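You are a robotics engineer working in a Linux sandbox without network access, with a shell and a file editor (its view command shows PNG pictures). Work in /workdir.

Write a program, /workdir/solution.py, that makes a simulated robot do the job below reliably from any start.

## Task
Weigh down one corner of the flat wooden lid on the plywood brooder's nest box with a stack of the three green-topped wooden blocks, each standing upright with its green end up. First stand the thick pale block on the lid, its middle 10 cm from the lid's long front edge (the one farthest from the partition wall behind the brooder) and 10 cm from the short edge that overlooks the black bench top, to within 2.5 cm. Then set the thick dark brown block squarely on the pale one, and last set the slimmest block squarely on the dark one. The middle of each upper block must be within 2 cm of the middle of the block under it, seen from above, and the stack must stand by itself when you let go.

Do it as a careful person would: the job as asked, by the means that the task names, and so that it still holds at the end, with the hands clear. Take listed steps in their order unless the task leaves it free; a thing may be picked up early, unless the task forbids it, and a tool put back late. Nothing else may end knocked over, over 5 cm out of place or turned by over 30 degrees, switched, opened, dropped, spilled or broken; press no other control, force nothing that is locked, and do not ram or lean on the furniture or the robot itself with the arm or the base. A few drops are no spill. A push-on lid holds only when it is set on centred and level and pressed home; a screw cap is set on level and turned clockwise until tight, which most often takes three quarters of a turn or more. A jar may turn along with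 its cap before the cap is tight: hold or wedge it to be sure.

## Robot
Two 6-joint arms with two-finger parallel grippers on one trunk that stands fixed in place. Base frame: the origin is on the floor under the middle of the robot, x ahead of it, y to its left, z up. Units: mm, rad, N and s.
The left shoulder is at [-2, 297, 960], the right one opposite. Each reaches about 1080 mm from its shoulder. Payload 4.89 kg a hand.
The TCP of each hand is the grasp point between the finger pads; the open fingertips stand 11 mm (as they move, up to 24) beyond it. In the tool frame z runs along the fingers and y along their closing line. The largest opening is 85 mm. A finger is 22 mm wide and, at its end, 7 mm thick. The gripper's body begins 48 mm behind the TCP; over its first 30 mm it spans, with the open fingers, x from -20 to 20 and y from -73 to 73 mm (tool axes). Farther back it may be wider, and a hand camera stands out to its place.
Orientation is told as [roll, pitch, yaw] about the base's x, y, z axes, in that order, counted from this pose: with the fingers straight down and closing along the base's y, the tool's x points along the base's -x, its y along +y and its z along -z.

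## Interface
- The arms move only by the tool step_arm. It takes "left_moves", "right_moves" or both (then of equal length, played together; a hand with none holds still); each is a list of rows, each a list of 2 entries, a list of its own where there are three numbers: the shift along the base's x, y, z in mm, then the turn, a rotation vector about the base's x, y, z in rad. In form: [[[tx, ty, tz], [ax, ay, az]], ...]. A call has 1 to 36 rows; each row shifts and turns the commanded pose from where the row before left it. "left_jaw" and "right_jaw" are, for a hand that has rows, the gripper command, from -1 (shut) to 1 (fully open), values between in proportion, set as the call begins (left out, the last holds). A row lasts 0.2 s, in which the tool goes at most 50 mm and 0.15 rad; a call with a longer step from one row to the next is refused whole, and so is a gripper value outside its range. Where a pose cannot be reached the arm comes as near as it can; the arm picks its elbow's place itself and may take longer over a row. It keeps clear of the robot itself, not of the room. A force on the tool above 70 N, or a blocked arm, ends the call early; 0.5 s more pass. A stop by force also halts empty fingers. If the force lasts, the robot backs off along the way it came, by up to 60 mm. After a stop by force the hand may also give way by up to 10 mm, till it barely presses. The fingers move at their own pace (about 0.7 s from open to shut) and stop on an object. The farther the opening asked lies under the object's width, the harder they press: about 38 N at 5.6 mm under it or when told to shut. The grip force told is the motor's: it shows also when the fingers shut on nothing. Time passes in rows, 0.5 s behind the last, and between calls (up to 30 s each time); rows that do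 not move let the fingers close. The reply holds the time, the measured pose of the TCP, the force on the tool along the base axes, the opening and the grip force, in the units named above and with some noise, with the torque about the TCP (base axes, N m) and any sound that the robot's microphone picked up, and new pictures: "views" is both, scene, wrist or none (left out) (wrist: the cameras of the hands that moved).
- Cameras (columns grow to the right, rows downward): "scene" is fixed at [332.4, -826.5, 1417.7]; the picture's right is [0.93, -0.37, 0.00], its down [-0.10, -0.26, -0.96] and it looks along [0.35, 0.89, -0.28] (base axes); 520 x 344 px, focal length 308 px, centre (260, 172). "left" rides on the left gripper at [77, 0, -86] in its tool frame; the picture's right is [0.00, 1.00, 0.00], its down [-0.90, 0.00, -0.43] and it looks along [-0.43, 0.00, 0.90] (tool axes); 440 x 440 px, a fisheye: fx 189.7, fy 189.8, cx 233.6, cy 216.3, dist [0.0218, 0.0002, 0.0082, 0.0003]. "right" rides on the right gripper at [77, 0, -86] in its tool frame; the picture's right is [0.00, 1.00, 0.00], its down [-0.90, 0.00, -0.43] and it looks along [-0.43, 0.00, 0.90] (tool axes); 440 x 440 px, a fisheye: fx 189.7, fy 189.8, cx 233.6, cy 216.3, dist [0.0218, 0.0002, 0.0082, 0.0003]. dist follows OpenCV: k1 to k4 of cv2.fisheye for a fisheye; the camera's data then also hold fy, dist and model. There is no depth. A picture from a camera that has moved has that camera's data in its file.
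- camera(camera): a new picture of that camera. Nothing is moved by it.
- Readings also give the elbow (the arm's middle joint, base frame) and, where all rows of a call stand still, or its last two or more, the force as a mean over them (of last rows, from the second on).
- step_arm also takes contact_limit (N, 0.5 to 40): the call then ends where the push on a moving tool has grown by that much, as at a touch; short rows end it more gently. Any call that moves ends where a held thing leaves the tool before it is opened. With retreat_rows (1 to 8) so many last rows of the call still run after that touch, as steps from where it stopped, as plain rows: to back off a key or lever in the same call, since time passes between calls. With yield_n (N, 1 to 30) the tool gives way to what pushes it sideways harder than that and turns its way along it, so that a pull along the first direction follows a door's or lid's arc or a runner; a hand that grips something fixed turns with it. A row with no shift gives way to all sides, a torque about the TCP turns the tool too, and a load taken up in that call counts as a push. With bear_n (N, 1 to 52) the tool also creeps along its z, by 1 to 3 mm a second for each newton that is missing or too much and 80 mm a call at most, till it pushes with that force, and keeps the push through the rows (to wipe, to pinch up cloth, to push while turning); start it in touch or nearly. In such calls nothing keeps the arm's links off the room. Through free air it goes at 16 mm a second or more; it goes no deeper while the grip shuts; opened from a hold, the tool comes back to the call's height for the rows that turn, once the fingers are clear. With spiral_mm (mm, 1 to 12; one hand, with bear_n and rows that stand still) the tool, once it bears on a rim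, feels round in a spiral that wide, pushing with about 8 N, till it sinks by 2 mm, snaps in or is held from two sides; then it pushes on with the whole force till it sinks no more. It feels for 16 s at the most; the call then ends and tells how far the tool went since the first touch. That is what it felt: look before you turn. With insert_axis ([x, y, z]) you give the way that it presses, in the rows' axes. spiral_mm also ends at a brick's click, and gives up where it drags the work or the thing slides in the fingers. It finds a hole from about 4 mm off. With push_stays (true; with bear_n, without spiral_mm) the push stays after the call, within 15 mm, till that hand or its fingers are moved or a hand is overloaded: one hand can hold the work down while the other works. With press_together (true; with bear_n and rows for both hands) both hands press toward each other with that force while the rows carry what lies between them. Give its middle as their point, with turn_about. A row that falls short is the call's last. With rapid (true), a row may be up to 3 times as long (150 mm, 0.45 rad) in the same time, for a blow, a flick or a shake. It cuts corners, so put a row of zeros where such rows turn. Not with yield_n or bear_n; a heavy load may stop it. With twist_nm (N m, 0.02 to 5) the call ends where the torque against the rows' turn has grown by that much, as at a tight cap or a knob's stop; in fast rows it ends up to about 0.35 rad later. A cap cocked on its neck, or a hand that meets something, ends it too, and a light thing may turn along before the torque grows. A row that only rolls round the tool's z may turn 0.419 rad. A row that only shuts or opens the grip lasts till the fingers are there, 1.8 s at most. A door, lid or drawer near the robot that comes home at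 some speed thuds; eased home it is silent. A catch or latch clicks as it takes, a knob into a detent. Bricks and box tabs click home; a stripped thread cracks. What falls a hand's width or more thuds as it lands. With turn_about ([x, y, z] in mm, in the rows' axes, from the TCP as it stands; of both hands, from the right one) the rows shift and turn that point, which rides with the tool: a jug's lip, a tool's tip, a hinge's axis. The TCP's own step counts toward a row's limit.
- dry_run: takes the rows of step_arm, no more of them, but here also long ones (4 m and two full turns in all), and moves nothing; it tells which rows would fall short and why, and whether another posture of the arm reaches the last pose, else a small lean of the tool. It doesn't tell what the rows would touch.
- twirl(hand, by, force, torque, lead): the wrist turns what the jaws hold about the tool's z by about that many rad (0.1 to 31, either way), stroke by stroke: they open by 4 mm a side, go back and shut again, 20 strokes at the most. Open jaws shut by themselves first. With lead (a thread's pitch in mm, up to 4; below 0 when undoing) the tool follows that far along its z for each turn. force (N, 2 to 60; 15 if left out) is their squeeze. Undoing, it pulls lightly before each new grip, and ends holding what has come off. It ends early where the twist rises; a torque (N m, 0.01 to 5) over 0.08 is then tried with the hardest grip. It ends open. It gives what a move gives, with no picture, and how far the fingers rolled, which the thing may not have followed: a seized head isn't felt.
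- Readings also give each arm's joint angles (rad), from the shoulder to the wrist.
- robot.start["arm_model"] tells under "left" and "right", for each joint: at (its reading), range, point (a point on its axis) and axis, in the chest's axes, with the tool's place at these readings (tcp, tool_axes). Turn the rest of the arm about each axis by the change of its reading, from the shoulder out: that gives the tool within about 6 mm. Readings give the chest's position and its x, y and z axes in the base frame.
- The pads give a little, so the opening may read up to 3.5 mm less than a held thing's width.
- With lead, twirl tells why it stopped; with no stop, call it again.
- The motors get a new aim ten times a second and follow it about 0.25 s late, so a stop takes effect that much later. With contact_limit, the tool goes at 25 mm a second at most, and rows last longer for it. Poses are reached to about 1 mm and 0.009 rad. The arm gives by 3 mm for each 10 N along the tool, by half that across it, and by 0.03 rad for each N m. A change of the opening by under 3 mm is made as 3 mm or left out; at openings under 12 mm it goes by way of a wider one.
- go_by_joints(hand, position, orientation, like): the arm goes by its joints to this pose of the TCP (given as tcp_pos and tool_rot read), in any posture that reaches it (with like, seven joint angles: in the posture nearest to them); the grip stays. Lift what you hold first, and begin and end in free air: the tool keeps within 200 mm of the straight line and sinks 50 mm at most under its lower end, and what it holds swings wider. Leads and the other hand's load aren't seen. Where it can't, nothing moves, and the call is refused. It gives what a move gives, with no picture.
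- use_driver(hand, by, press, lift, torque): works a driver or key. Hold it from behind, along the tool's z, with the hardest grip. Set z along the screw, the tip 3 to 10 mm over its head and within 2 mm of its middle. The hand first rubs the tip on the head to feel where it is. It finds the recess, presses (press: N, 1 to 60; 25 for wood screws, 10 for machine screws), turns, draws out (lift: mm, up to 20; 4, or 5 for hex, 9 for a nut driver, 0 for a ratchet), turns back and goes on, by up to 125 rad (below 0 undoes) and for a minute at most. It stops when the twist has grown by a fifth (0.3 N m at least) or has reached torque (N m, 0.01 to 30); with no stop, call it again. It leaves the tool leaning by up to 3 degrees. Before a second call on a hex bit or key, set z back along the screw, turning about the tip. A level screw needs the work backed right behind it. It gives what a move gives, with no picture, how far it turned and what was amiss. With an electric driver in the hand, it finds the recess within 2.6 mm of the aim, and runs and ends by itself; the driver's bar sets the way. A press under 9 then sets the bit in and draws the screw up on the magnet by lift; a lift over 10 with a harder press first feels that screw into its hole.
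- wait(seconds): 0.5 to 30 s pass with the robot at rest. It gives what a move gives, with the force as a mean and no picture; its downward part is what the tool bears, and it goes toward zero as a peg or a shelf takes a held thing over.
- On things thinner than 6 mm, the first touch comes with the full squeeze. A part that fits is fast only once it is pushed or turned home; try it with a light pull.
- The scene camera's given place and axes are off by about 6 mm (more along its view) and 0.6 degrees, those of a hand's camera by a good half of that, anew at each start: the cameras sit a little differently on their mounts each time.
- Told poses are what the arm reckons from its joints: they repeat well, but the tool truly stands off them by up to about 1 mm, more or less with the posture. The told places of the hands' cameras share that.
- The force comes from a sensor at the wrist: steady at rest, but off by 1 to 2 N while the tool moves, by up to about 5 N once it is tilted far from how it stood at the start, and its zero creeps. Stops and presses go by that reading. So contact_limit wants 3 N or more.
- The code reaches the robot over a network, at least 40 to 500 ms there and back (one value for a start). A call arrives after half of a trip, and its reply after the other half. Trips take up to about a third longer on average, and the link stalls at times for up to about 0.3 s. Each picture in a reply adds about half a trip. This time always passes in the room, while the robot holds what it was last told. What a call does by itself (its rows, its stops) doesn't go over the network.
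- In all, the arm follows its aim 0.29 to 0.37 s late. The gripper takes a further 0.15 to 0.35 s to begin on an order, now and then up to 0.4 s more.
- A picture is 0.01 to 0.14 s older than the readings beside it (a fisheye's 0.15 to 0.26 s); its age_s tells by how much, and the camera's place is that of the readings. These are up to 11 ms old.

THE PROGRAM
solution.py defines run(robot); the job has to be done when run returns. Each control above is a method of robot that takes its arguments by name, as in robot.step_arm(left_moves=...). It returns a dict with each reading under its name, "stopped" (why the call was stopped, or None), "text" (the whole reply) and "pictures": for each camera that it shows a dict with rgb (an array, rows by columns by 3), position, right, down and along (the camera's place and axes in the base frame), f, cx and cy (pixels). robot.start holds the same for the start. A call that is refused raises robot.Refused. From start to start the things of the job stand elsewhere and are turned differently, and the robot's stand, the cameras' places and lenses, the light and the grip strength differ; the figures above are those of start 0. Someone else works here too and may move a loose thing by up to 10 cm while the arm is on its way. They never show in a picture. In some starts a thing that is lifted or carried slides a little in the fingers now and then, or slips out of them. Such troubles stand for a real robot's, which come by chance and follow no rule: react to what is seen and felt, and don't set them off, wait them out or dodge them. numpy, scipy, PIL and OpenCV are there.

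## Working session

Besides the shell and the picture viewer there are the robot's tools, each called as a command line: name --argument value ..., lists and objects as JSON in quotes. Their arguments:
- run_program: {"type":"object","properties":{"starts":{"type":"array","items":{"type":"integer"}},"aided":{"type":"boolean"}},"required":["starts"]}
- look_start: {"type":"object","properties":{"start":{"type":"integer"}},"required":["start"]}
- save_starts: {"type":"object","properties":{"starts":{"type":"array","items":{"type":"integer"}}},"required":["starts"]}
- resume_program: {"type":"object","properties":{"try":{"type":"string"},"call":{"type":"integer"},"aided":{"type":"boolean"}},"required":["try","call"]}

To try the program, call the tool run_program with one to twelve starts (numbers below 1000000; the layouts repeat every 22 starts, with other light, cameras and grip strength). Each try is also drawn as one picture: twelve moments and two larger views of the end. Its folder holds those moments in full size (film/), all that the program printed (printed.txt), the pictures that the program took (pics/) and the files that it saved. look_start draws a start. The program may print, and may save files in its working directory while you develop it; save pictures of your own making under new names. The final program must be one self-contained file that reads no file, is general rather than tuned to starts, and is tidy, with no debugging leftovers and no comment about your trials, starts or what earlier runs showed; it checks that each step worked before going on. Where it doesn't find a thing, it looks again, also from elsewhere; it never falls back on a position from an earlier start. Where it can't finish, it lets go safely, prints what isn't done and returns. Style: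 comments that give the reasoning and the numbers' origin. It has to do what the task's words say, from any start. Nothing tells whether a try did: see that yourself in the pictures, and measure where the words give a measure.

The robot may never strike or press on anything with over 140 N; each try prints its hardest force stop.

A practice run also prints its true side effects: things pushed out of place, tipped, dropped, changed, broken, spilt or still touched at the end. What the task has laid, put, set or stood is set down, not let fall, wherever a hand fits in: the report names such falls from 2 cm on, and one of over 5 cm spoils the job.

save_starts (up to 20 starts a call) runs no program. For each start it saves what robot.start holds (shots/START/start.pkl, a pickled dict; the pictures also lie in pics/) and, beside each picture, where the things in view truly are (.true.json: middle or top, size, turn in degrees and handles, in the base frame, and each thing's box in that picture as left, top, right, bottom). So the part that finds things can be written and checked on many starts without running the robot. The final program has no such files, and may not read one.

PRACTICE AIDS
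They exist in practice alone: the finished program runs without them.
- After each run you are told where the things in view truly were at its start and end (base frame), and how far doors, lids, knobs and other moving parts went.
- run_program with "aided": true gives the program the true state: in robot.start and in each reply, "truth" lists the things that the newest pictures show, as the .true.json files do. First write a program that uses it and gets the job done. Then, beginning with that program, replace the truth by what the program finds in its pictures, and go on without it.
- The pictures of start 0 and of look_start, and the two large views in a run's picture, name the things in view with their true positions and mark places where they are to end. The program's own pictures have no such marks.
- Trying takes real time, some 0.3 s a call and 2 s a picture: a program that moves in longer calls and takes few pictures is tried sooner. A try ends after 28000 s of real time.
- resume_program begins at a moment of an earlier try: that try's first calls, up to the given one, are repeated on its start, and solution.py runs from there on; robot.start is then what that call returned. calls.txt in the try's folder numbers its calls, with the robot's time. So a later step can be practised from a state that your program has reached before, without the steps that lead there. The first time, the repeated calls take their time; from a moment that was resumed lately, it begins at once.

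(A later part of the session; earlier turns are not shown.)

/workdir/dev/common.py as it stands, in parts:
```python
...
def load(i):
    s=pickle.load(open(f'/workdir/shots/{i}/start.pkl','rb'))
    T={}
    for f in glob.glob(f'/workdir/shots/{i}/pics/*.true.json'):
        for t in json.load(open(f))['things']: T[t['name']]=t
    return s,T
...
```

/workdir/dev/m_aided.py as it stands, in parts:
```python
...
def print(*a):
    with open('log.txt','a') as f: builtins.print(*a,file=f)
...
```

```bash
cd /workdir && ls && ls dev && cat dev/common.py && cat dev/m_motion.py
```

```text
dev
pics
runs
shots
solution.py
start0
v
common.py
explore_lib.py
m_aided.py
m_motion.py
mont.py
o1.py
o2.py
reach.py
slides.py
t_plan.py
t_plan2.py
import pickle,json,glob,numpy as np
def load(i):
    s=pickle.load(open(f'/workdir/shots/{i}/start.pkl','rb'))
    T={}
    for f in glob.glob(f'/workdir/shots/{i}/pics/*.true.json'):
        for t in json.load(open(f))['things']: T[t['name']]=t
    return s,T
def frame(T):
    l=T['nest box lid']
    d=np.array(T['beech turning blank']['centre'])-np.array(l['centre'])
    a=np.arctan2(d[1],d[0])+np.arctan2(19.5,627)
    u=np.array([np.cos(a),np.sin(a),0]);v=np.array([-np.sin(a),np.cos(a),0])
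    c=np.array(l['centre'])+237.5*u-198.5*v; c[2]=l['foot_top_z'][0]+16
    return c,u,v
import cv2
Z=np.array([0,0,1.])
def pic(path):
    j=json.load(open(path.replace('.png','.json')));j={k:(np.array(v) if isinstance(v,list) else v) for k,v in j.items()}
    j['rgb']=cv2.imread(path)[:,:,::-1].copy();return j
def proj(p,X):
    d=(X-p['position'])@np.array([p['right'],p['down'],p['along']]).T
    if 'dist' in p:
        r=np.hypot(d[...,0],d[...,1])+1e-9;t=np.arctan2(r,d[...,2]);k=p['dist']
        td=t*(1+k[0]*t**2+k[1]*t**4+k[2]*t**6+k[3]*t**8)
        return np.stack([p['f']*td*d[...,0]/r+p['cx'],p['fy']*td*d[...,1]/r+p['cy']],-1)
    return np.stack([p['f']*d[...,0]/d[...,2]+p['cx'],p['f']*d[...,1]/d[...,2]+p['cy']],-1)
def ortho(p,o,a,b,ra,rb,res=1.,grid=50,gamma=.6):
    A,B=np.meshgrid(np.arange(*ra,res),np.arange(*rb,res))
    uv=proj(p,o+A[...,None]*a+B[...,None]*b).astype(np.float32)
    im=cv2.remap(p['rgb'][:,:,::-1].copy(),uv[...,0],uv[...,1],cv2.INTER_CUBIC)
    im=(255*(im/255.)**gamma).astype(np.uint8)
    for x in range(-1000,1000,grid):
        i=int((x-ra[0])/res);j=int((x-rb[0])/res)
        if 0<=i<im.shape[1]: im[::4,i]=(255,255,0);cv2.putText(im,str(x),(i,10),0,.35,(0,255,255))
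        if 0<=j<im.shape[0]: im[j,::4]=(255,255,0);cv2.putText(im,str(x),(0,j),0,.35,(0,255,255))
    return im
from dataclasses import dataclass, replace
import cv2
import numpy as np
from scipy.spatial.transform import Rotation

UP = np.array([0.0, 0.0, 1.0])
TOOL_DOWN = np.diag([-1.0, 1.0, -1.0])

def unit(v):
    return v / np.linalg.norm(v, axis=-1, keepdims=True)

def heading(yaw):
    return np.array([np.cos(yaw), np.sin(yaw), 0.0])

def upright_axes(yaw):
    return np.column_stack([heading(yaw), heading(yaw + np.pi / 2), UP])

def tool_axes(ahead, tilt, up=UP):
    z = np.sin(np.radians(tilt)) * ahead - np.cos(np.radians(tilt)) * up
    y = np.cross(up, ahead)
    return np.column_stack([np.cross(y, z), y, z])

@dataclass
class Pose:
    pos: np.ndarray
    axes: np.ndarray
    def at(self, *local):
        return self.pos + self.axes @ np.array(local, float)
    def to_base(self, points):
        return self.pos + points @ self.axes.T
    def to_local(self, points):
        return (points - self.pos) @ self.axes
    def shifted(self, by):
        return Pose(self.pos + by, self.axes)
    def __matmul__(self, other):
        return Pose(self.to_base(other.pos), self.axes @ other.axes)
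    def inverse(self):
        return Pose(-self.axes.T @ self.pos, self.axes.T)

def turn_between(a, b):
    return Rotation.from_matrix(b.axes @ a.axes.T).as_rotvec()

@dataclass
class Block:
    pose: Pose
    width: float
    length: float
    def box(self):
        h = self.width / 2
        return self.pose, (-h, -h, -self.length), (h, h, 0)

UPPER_ARM, FOREARM, SIDE_STEP, WRIST_LINK, HAND = 425.0, 392.0, 134.0, 100.0, 242.0

def hand_spheres():
    s = [(0, 0, -108, 44), (0, 0, -140, 42), (0, 0, -175, 42), (0, 0, -210, 44), (0, 0, -252, 50),
         (83, 0, -98, 22), (58, 0, -98, 12), (-60, 0, -100, 27)]
    for y in (-1, 1):
        s += [(0, 20 * y, -72, 24), (0, 45 * y, -85, 20)]
        for x in (-1, 1):
            s += [(6 * x, 47.5 * y, 6, 5), (6 * x, 48 * y, -5, 5.5), (5 * x, 50 * y, -17, 7.5),
                  (9 * x, 54 * y, -33, 11), (8 * x, 61 * y, -48, 12), (8 * x, 61 * y, -68, 12)]
    return np.array(s, float)
HAND_SPHERES = hand_spheres()

def arm_shape(side, pos, axes):
    sign = 1 if side == "left" else -1
    shoulder = np.array([60.0, 420.0 * sign, 960.0])
    z = axes[:, :, 2]
    centre = pos - HAND * z
    d = centre - shoulder
    out = np.hypot(d[:, 0], d[:, 1])
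    swing = np.arctan2(d[:, 1], d[:, 0]) + sign * np.arcsin(np.minimum(SIDE_STEP / out, 1))
    ahead = np.column_stack([np.cos(swing), np.sin(swing), 0 * swing])
    left = np.cross(UP, ahead)
    link = unit(np.cross(z, left))
    wrist2 = centre - WRIST_LINK * link
    wrist1 = wrist2 + sign * SIDE_STEP * left
    r, h = np.sum((wrist1 - shoulder) * ahead, 1), wrist1[:, 2] - shoulder[2]
    bend = np.arccos(np.clip((r * r + h * h - UPPER_ARM ** 2 - FOREARM ** 2) / (2 * UPPER_ARM * FOREARM), -1, 1))
    lean = np.arctan2(r, h) - np.arctan2(FOREARM * np.sin(bend), UPPER_ARM + FOREARM * np.cos(bend))
    elbow = shoulder + UPPER_ARM * (np.sin(lean)[:, None] * ahead + np.cos(lean)[:, None] * UP)
    pitch = np.arctan2(link[:, 2], np.sum(link * ahead, 1)) + lean + bend
    roll = np.arccos(np.clip(-np.sum(link * axes[:, :, 0], 1), -1, 1))
    ok = ((out > 1.3 * SIDE_STEP) & (bend > 0.15) & (bend < 2.7) & (np.abs(lean) < 1.55)
          & (pitch > -1.05) & (pitch < 4.65) & (np.abs(np.sum(z * left, 1)) < 0.96) & (roll < 2.95))
    links = [(centre + 12 * link, wrist2 - 12 * link, 5, 45),
             (wrist2, wrist1 + sign * 8 * left, 5, 45),
             (wrist1, elbow, 10, 46),
             (elbow, elbow - sign * 150 * left, 3, 66),
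             (elbow - sign * 138 * left, shoulder - sign * 138 * left, 8, 60)]
    points = [pos[:, None] + np.einsum("nij,kj->nki", axes, HAND_SPHERES[:, :3])]
    radii = [HAND_SPHERES[:, 3]]
    for a, b, count, radius in links:
        points.append(np.linspace(a, b, count, axis=1))
        radii.append(np.full(count, radius))
    return ok, np.concatenate(points, 1), np.concatenate(radii)

def box_distance(box, points):
    pose, low, high = box
    local = pose.to_local(points)
    over = np.maximum(np.array(low) - local, local - np.array(high))
    return np.linalg.norm(np.maximum(over, 0), axis=-1) + np.minimum(over.max(-1), 0)

def sweep(path):
    pos, axes = [path[0].pos[None]], [path[0].axes[None]]
    for a, b in zip(path, path[1:]):
        turn = turn_between(a, b)
        count = int(max(np.linalg.norm(b.pos - a.pos) / 12, np.linalg.norm(turn) / 0.05)) + 1
        share = np.arange(1, count + 1)[:, None] / count
        pos.append(a.pos + share * (b.pos - a.pos))
        axes.append(Rotation.from_rotvec(share * turn).as_matrix() @ a.axes)
    return np.concatenate(pos), np.concatenate(axes)

BENCH_DROP = 320.0
FURNITURE = [((-495, -17, -400), (17, 850, 0)),
             ((-305, 175, 0), (-125, 215, 27)),
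             ((17, 370, -400), (545, 850, 5)),
             ((80, 380, 0), (430, 420, 185)),
             ((-500, -190, -1000), (560, 850, -BENCH_DROP))]

def clearance(side, path, boxes):
    ok, points, radii = arm_shape(side, *sweep(path))
    if not ok.all():
        return -np.inf
    return min((box_distance(b, points) - radii).min() for b in boxes)

def grasp_on(block, face, tilt):
    ahead = heading(face * np.pi / 2)
    s, c = np.sin(np.radians(tilt)), np.cos(np.radians(tilt))
    below = np.interp(tilt, [0, 30, 50, 70, 80], [23, 17, 18, 24, 24])
    inside = min((23 - below * c) / max(s, 1e-6), block.width / 2) if tilt > 0 else block.width / 2
    return Pose((inside - block.width / 2) * ahead - below * UP, tool_axes(ahead, tilt))
```

```bash
cd /workdir && cat dev/m_aided.py && cat dev/mont.py && ls runs | tr '\n' ' ' && nproc && free -g
```

```text
import pickle,builtins
def print(*a):
    with open('log.txt','a') as f: builtins.print(*a,file=f)
NAMES=['ash turning blank','walnut turning blank','beech turning blank']
class Bot:
    def __init__(s,robot):
        s.r=robot;s.last=robot.start;s.T={};s.log=[];s.note(robot.start)
    def note(s,rep):
        if 'left_tcp_pos' in rep: s.last=rep
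        for t in rep.get('truth') or []: s.T[t['name']]=t
        return rep
    def pose(s,h):
        return Pose(np.array(s.last[h+'_tcp_pos']),Rotation.from_euler('xyz',s.last[h+'_tool_rot']).as_matrix()@TOOL_DOWN)
    def move(s,h,P,step=40,jaw=None,tag='',**k):
        P0=s.pose(h);rv=turn_between(P0,P);d=P.pos-P0.pos
        n=int(max(1,np.ceil(np.linalg.norm(d)/step),np.ceil(np.linalg.norm(rv)/.12)))
        w=np.ones(n)
        if tag=='carry':
            n=min(36,n+4);w=np.minimum(np.minimum(np.arange(1,n+1),np.arange(n,0,-1)),5.)
        w=w/w.sum()
        k[h+'_moves']=[[(d*x).tolist(),(rv*x).tolist()] for x in w]
        if jaw is not None:k[h+'_jaw']=jaw
        rep=s.note(s.r.step_arm(**k))
        extra={k:v for k,v in rep.items() if k not in s.r.start and 'joints allow' not in k}
        print(tag,h,'t',rep['t'],'err',np.round(s.pose(h).pos-P.pos,1),rep['stopped'],'F',rep[h+'_wrist_force'],'open',rep[h+'_opening'],rep[h+'_grasp_force'],extra)
        return rep
    def pic(s,c,tag):
        rep=s.note(s.r.camera(camera=c))
        s.log.append(dict(tag=tag,cam=c,pic=dict(rep['pictures'][c]),truth=dict(s.T),tool=(s.pose(c).pos,s.pose(c).axes),opening=s.last[c+'_opening']))
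    def block(s,name):
        t=s.T[name];p=np.array(t['centre']);p[2]=t['foot_top_z'][1]
        return Block(Pose(p,upright_axes(np.radians(t['yaw']))),t['size'][0],t['size'][2])
    def rel(s,name,tag):
        t=s.T[name];print('   REL',tag,name[:3],np.round((np.array(t['centre'])-s.pose('left').pos)@s.lid.axes),'loc',np.round(s.lid.to_local(np.array(t['centre']))),t['yaw'],t['tilt'])
def job(b):
    l=b.T['nest box lid'];d=np.array(b.T[NAMES[2]]['centre'])-np.array(l['centre'])
    yaw=np.arctan2(d[1],d[0])+np.arctan2(19.5,627);ax=upright_axes(yaw);u,v=ax[:,0],ax[:,1]
    c=np.array(l['centre'])+237.5*u-198.5*v;c[2]=l['foot_top_z'][0]+13
    lid=b.lid=Pose(c,ax);F=[(lid,x,y) for x,y in FURNITURE]
    b.move('right',Pose(np.array([470,-220,1490.]),tool_axes(heading(.5),30)));b.pic('right','s1')
    b.move('left',Pose(np.array([520,220,1490.]),tool_axes(heading(-.3),30)));b.pic('left','s1')
    b.move('left',Pose(lid.at(-60,-20,150),tool_axes(v,20)));b.pic('left','s2')
    b.move('right',Pose(lid.at(560,200,120),tool_axes(-u,15)));b.pic('right','s3')
    b.move('left',Pose(lid.at(220,20,80),tool_axes(v,25)));b.pic('left','s3');b.rel(NAMES[0],'s3')
    base=lid.at(-100,100,0)
    todo=list(zip(NAMES,(60,60,62)))
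    for _ in range(7):
        if not todo:break
        name,tilt=todo[0];lost=False
        for tag,back,up in(('far',60,190),('near',10,125)):
            B=b.block(name);g=B.pose@grasp_on(B,1,tilt)
            b.move('left',g.shifted(-back*v+up*UP));b.pic('left',tag+':'+name[:3]);b.rel(name,tag)
        B=b.block(name);G=grasp_on(B,1,tilt);g=B.pose@G
        cl=clearance('left',[g.shifted(115*UP),g],F+[b.block(n).box() for n in NAMES if n!=name]);print('clear',cl)
        if cl<0: return
        b.move('left',g.shifted(60*UP));b.move('left',g,step=15)
        b.move('left',g,jaw=-1,tag='close');b.pic('left','held0:'+name[:3]);b.rel(name,'held0')
        put=Pose(base+B.length*UP,ax)@G
        lift=g.shifted(UP*(c[2]+B.length+25-g.pos[2]))
        over=Pose(put.pos+130*u+25*UP,put.axes)
        for k,P in enumerate((g.shifted(40*UP),lift,over,put.shifted(20*UP))):
            r=b.move('left',P,step=14,tag='carry');b.pic('left','held%d:'%(k+1)+name[:3]);b.rel(name,'held%d'%(k+1))
            if r['stopped'] or r['left_opening']<40:
                print(r['text']);b.r.wait(seconds=1);b.pic('right','lost');b.pic('left','lost');b.rel(name,'LOST');lost=True;break
        if lost:
            if b.T[name]['tilt']>10:return
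            b.move('left',b.pose('left').shifted(50*UP),jaw=1);continue
        todo.pop(0)
        b.move('left',put.shifted(-8*UP),step=1.5,contact_limit=5,tag='down');b.pic('left','down:'+name[:3]);b.rel(name,'down')
        P=b.pose('left');b.move('left',P,jaw=1)
        b.move('left',P.shifted(-60*v+15*UP),step=20)
        b.move('left',P.shifted(-(210 if name[0]=='b' else 100)*v+150*UP));b.pic('left','after:'+name[:3]);b.rel(name,'after')
        base=b.block(name).pose.pos
        b.move('left',Pose(lid.at(220,-60,250),tool_axes(v,60)))
    b.move('right',Pose(lid.at(330,160,440),tool_axes(-u,70)));b.pic('right','end')
    for t in (55,65):
        b.move('left',Pose(lid.at(300,280,-245),tool_axes(v,t)))
        b.move('left',Pose(lid.at(300,280,-305),tool_axes(v,t)),step=2,contact_limit=4);print('TOUCH',t,lid.to_local(b.pose('left').pos)[2]+320)
    b.move('left',Pose(lid.at(300,280,-200),tool_axes(v,t)))
def run(robot):
    b=Bot(robot)
    try: job(b)
    finally: pickle.dump(b.log,open('log.pkl','wb'))

def grasp_on(block, face, tilt):
    ahead = heading(face * np.pi / 2)
    return Pose((12 - block.width / 2) * ahead - 47 * UP, tool_axes(ahead, tilt))
import sys,cv2,numpy as np,glob,os
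out,cols,scale=sys.argv[1],int(sys.argv[2]),float(sys.argv[3])
ims=[]
for f in sys.argv[4:]:
    im=cv2.imread(f);im=cv2.resize(im,None,fx=scale,fy=scale,interpolation=cv2.INTER_CUBIC)
    cv2.putText(im,os.path.basename(f),(4,16),0,.5,(0,255,255),1);ims.append(im)
H=max(i.shape[0] for i in ims);W=max(i.shape[1] for i in ims)
rows=-(-len(ims)//cols);M=np.zeros((H*rows,W*cols,3),np.uint8)
for k,i in enumerate(ims):M[k//cols*H:k//cols*H+i.shape[0],k%cols*W:k%cols*W+i.shape[1]]=i
cv2.imwrite(out,M)
003_start19 004_start0 004_start1 004_start10 004_start11 004_start2 004_start3 004_start4 004_start5 004_start6 004_start7 004_start8 004_start9 005_start12 005_start13 005_start14 005_start15 005_start16 005_start17 005_start18 005_start19 005_start20 005_start21 005_start22 005_start23 006_start1 006_start14 006_start16 006_start18 006_start20 006_start22 006_start6 007_start1 007_start12 007_start14 007_start16 007_start18 007_start20 007_start22 007_start6 007_start8 2
               total        used        free      shared  buff/cache   available
Mem:               3           0           3           0           0           3
Swap:              0           0           0
```

```bash
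cd /workdir && cat > dev/data.py <<'E'
import pickle,glob,numpy as np,cv2
def log(run): return pickle.load(open(f'/workdir/runs/{run}/log.pkl','rb'))
RUNS=[f'004_start{i}' for i in range(12)]+[f'005_start{i}' for i in range(12,24)]
RUNS6=[f'006_start{i}' for i in (1,6,14,16,18,20,22)]
RUNS7=[f'007_start{i}' for i in (1,6,8,12,14,16,18,20,22)]
def mont(out,ims,cols,labels=None,scale=1):
    ims=[cv2.resize(i,None,fx=scale,fy=scale,interpolation=cv2.INTER_CUBIC) for i in ims]
    ims=[np.dstack([i]*3) if i.ndim==2 else i for i in ims]
    H=max(i.shape[0] for i in ims);W=max(i.shape[1] for i in ims)
    rows=-(-len(ims)//cols);M=np.zeros((H*rows,W*cols,3),np.uint8)
    for k,i in enumerate(ims):
        i=np.ascontiguousarray(i[:,:,::-1])
        if labels: cv2.putText(i,str(labels[k]),(4,16),0,.5,(0,255,255),1)
        M[k//cols*H:k//cols*H+i.shape[0],k%cols*W:k%cols*W+i.shape[1]]=i
    cv2.imwrite('/workdir/v/'+out,M)
E
cd dev && python3 -c "
from data import *
L=log('007_start1');print([(e['tag'],e['cam']) for e in L]); print(L[0]['truth'].keys()); print(L[0]['truth']['ash turning blank']); print({k:v for k,v in L[0]['pic'].items() if k!='rgb'})
mont('a.png',[e['pic']['rgb'] for e in L[:15]]+[L[-1]['pic']['rgb']],4,[e['tag']+' '+e['cam'] for e in L[:15]]+['end'])
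"
```

```text
[('s1', 'right'), ('s1', 'left'), ('s2', 'left'), ('s3', 'right'), ('s3', 'left'), ('far:ash', 'left'), ('near:ash', 'left'), ('held0:ash', 'left'), ('held1:ash', 'left'), ('held2:ash', 'left'), ('held3:ash', 'left'), ('held4:ash', 'left'), ('down:ash', 'left'), ('after:ash', 'left'), ('far:wal', 'left'), ('near:wal', 'left'), ('held0:wal', 'left'), ('held1:wal', 'left'), ('held2:wal', 'left'), ('held3:wal', 'left'), ('held4:wal', 'left'), ('down:wal', 'left'), ('after:wal', 'left'), ('far:bee', 'left'), ('near:bee', 'left'), ('held0:bee', 'left'), ('held1:bee', 'left'), ('held2:bee', 'left'), ('lost', 'right'), ('lost', 'left'), ('far:bee', 'left'), ('near:bee', 'left'), ('held0:bee', 'left'), ('held1:bee', 'left'), ('held2:bee', 'left'), ('held3:bee', 'left'), ('held4:bee', 'left'), ('down:bee', 'left'), ('after:bee', 'left'), ('end', 'right')]
dict_keys(['ash turning blank', 'nest box lid', 'walnut turning blank', 'beech turning blank', 'brooder door'])
{'name': 'ash turning blank', 'centre': [685.0, 154.0, 937.0], 'size': [72.0, 72.0, 103.0], 'yaw': -128.0, 'tilt': 0, 'foot_top_z': [885.0, 988.0]}
{'position': array([ 373.6, -273.5, 1527.6]), 'right': array([-0.4802,  0.8771,  0.0016]), 'down': array([0.497 , 0.2706, 0.8245]), 'along': array([ 0.7227,  0.3967, -0.5659]), 'f': 189.7, 'cx': 233.6, 'cy': 216.3, 'fy': 189.8, 'dist': array([0.0218, 0.0002, 0.0082, 0.0003]), 'model': 'fisheye', 'age_s': 0.215}
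```

View /workdir/v/a.png

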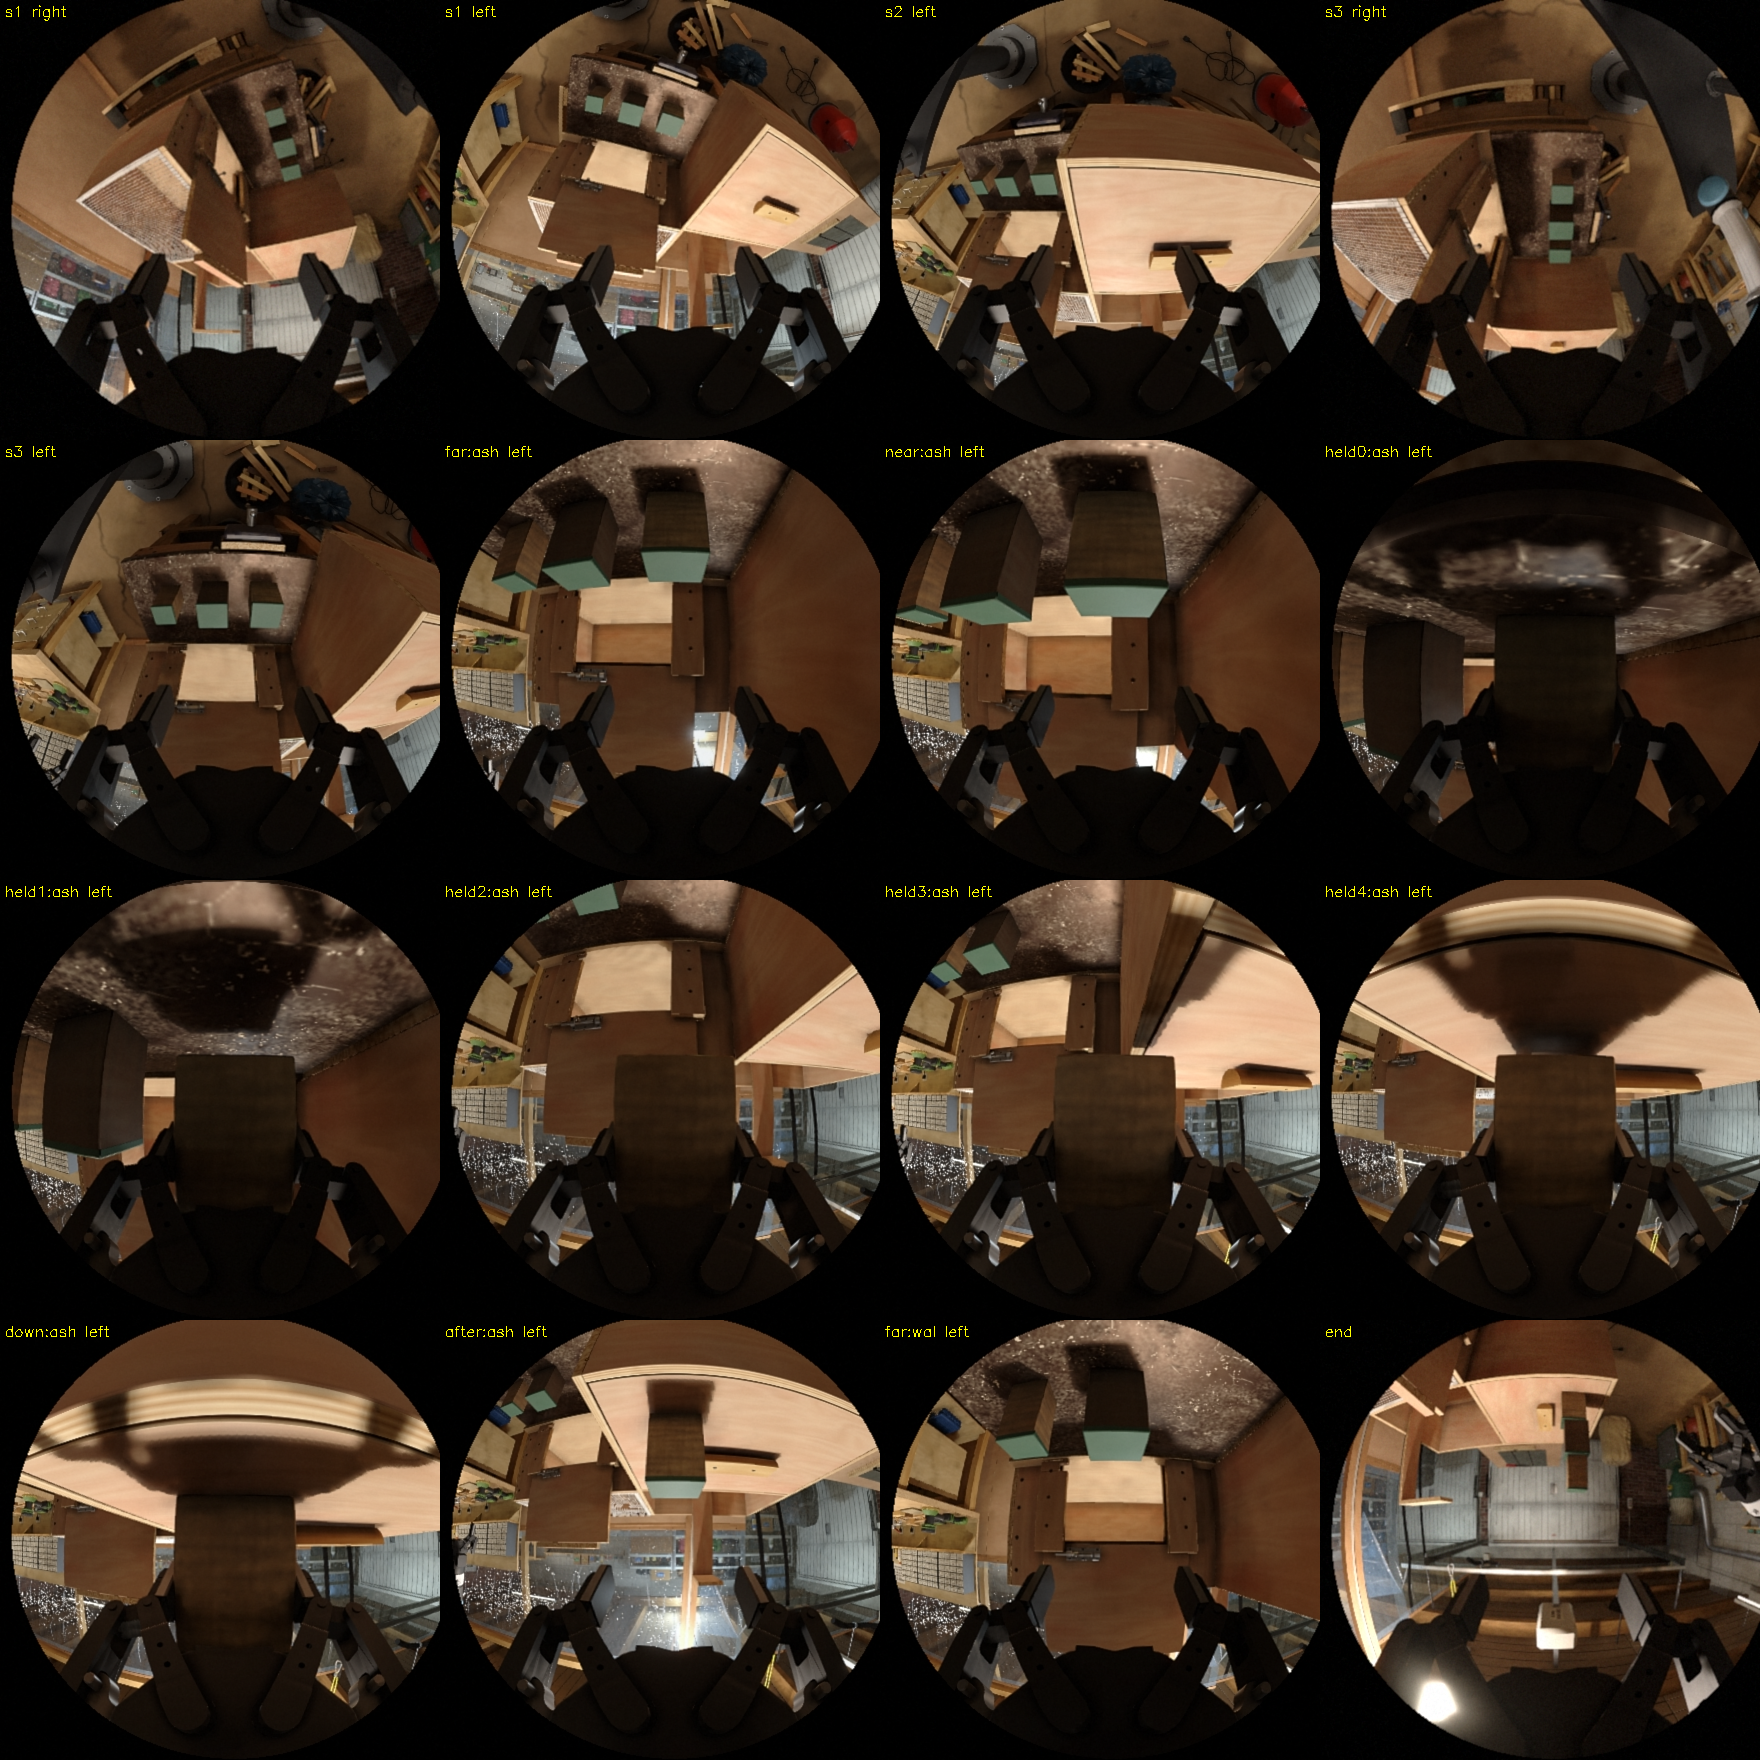

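```bash
cd /workdir/dev && python3 -c "
from data import *
ims=[];lab=[]
for r in RUNS:
    L=log(r);ims.append(L[1]['pic']['rgb'][:330]);lab.append(r[4:])
mont('a.png',ims,5,lab,.9)
"
```

```text
(no output)
```

View /workdir/v/a.png

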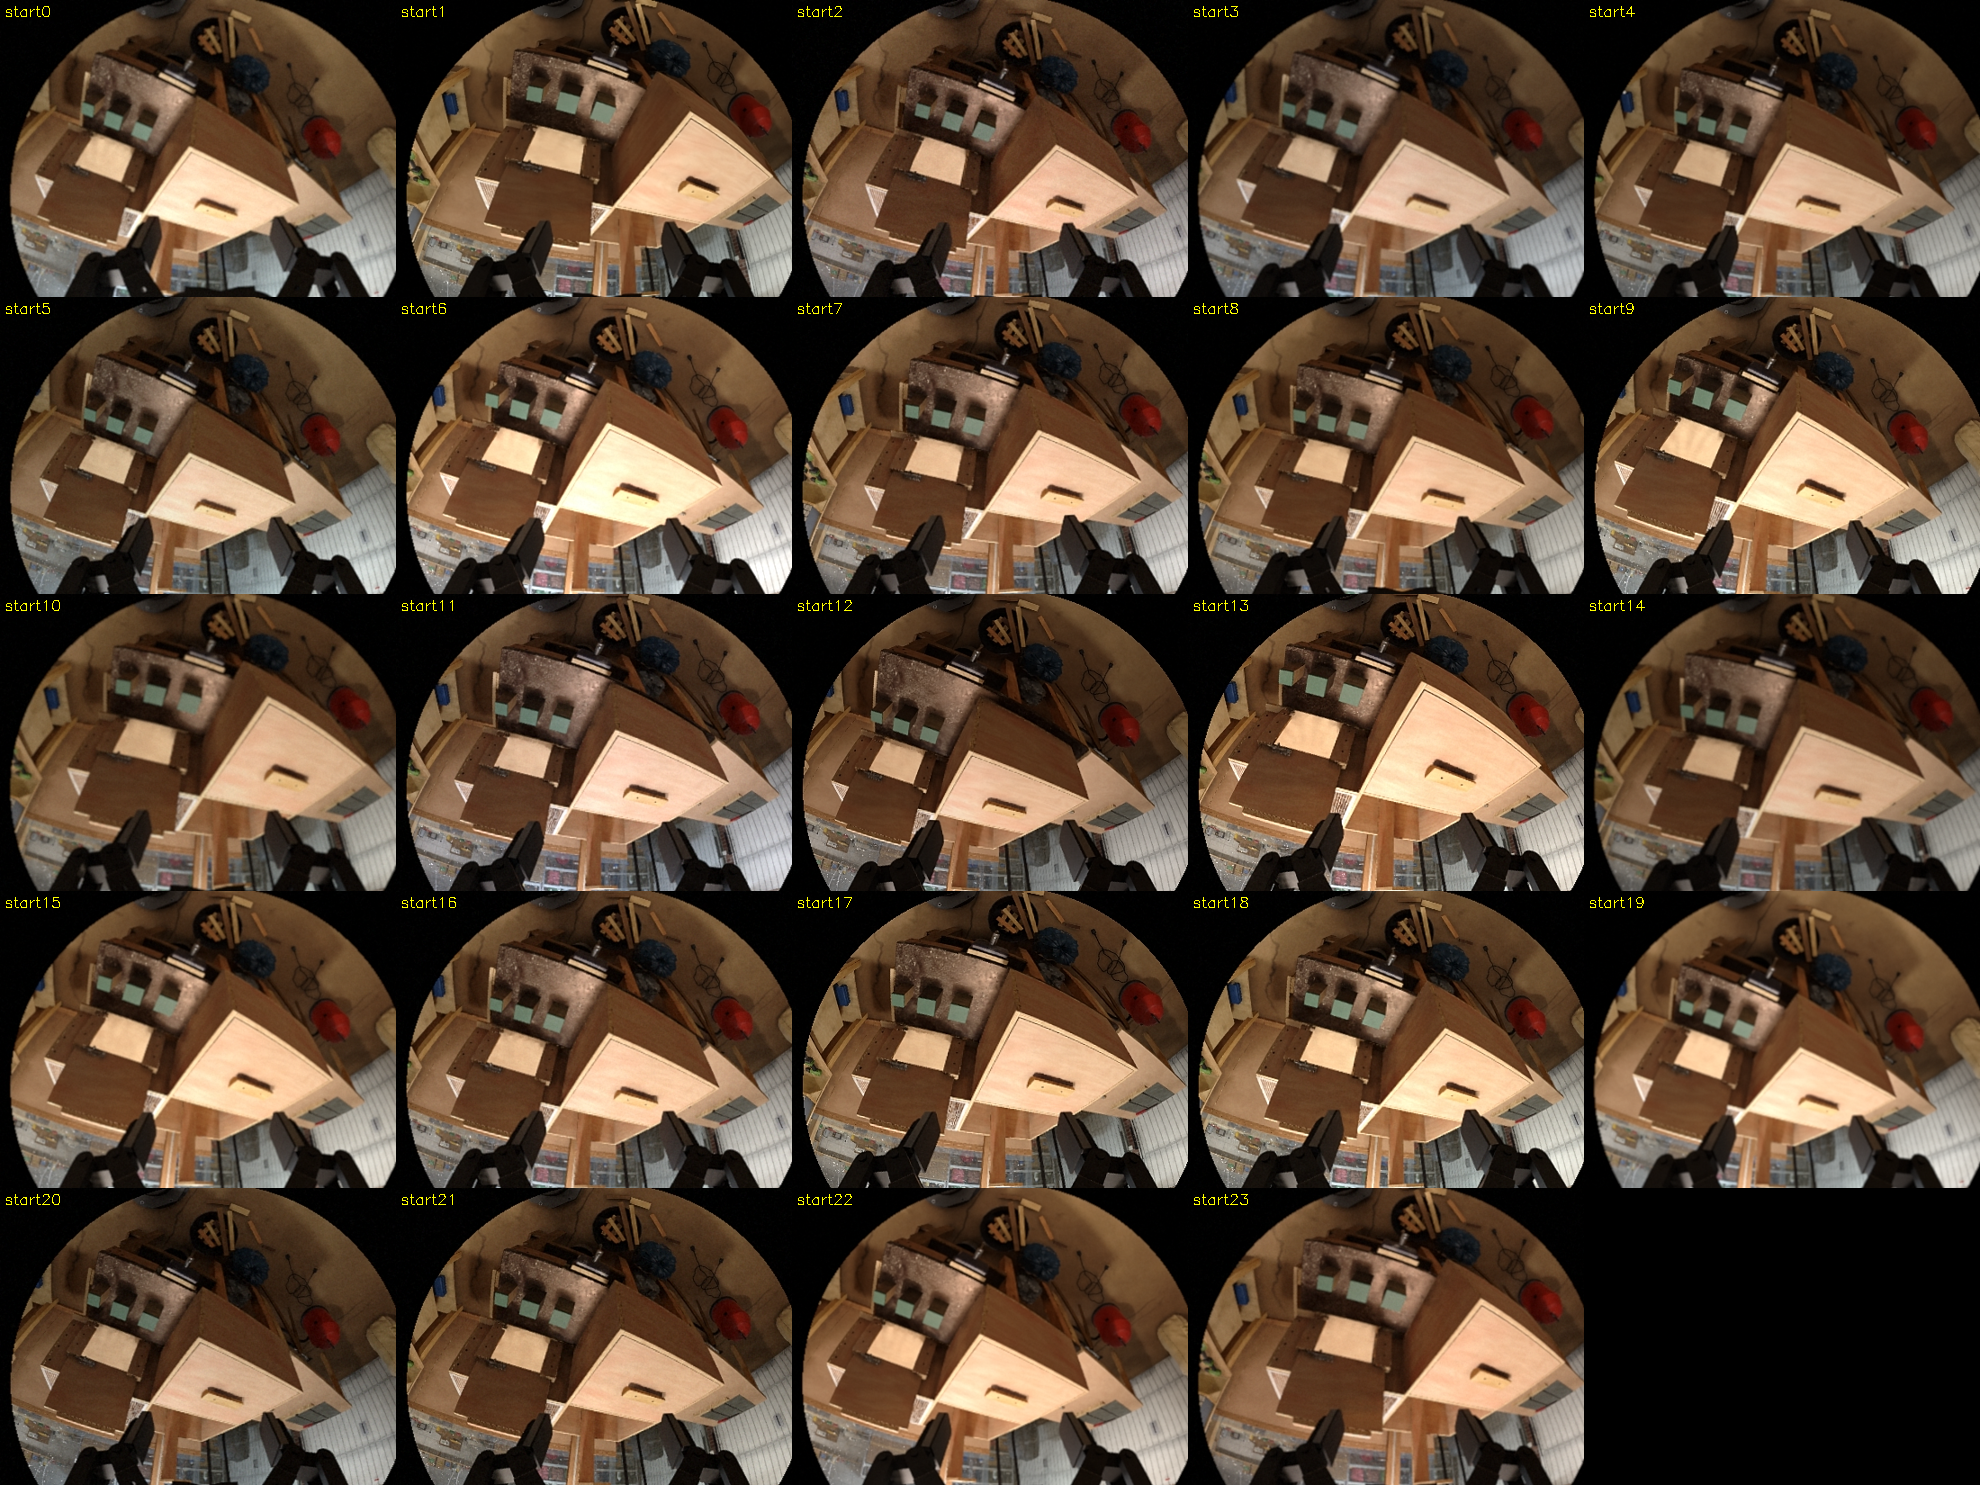

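```bash
cd /workdir/dev && python3 -c "
from data import *
ims=[];lab=[]
g=lambda im:(255*(im/255.)**.55).astype(np.uint8)
for r in ['007_start20','007_start22','007_start16']:
    L=log(r)
    for e in L:
        if e['tag'][:5] in('held1','held2','held3','held4'):
            n=[k for k in e['truth'] if k.startswith(e['tag'][-3:])][0]
            ims.append(g(e['pic']['rgb'][70:370,100:370]));lab.append(r[9:]+e['tag']+' t%d'%e['truth'][n]['tilt'])
mont('a.png',ims,8,lab,.9)
ims=[];lab=[]
for r in ['005_start14','005_start20','006_start14','007_start12','007_start22']:
    L=log(r)
    E=[e for e in L if e['tag']=='lost'] or L
    for e in E[-2:]:
        ims.append(g(e['pic']['rgb']));lab.append(r+e['tag']+e['cam'])
mont('b.png',ims,4,lab,1)
"
```

```text
(no output)
```

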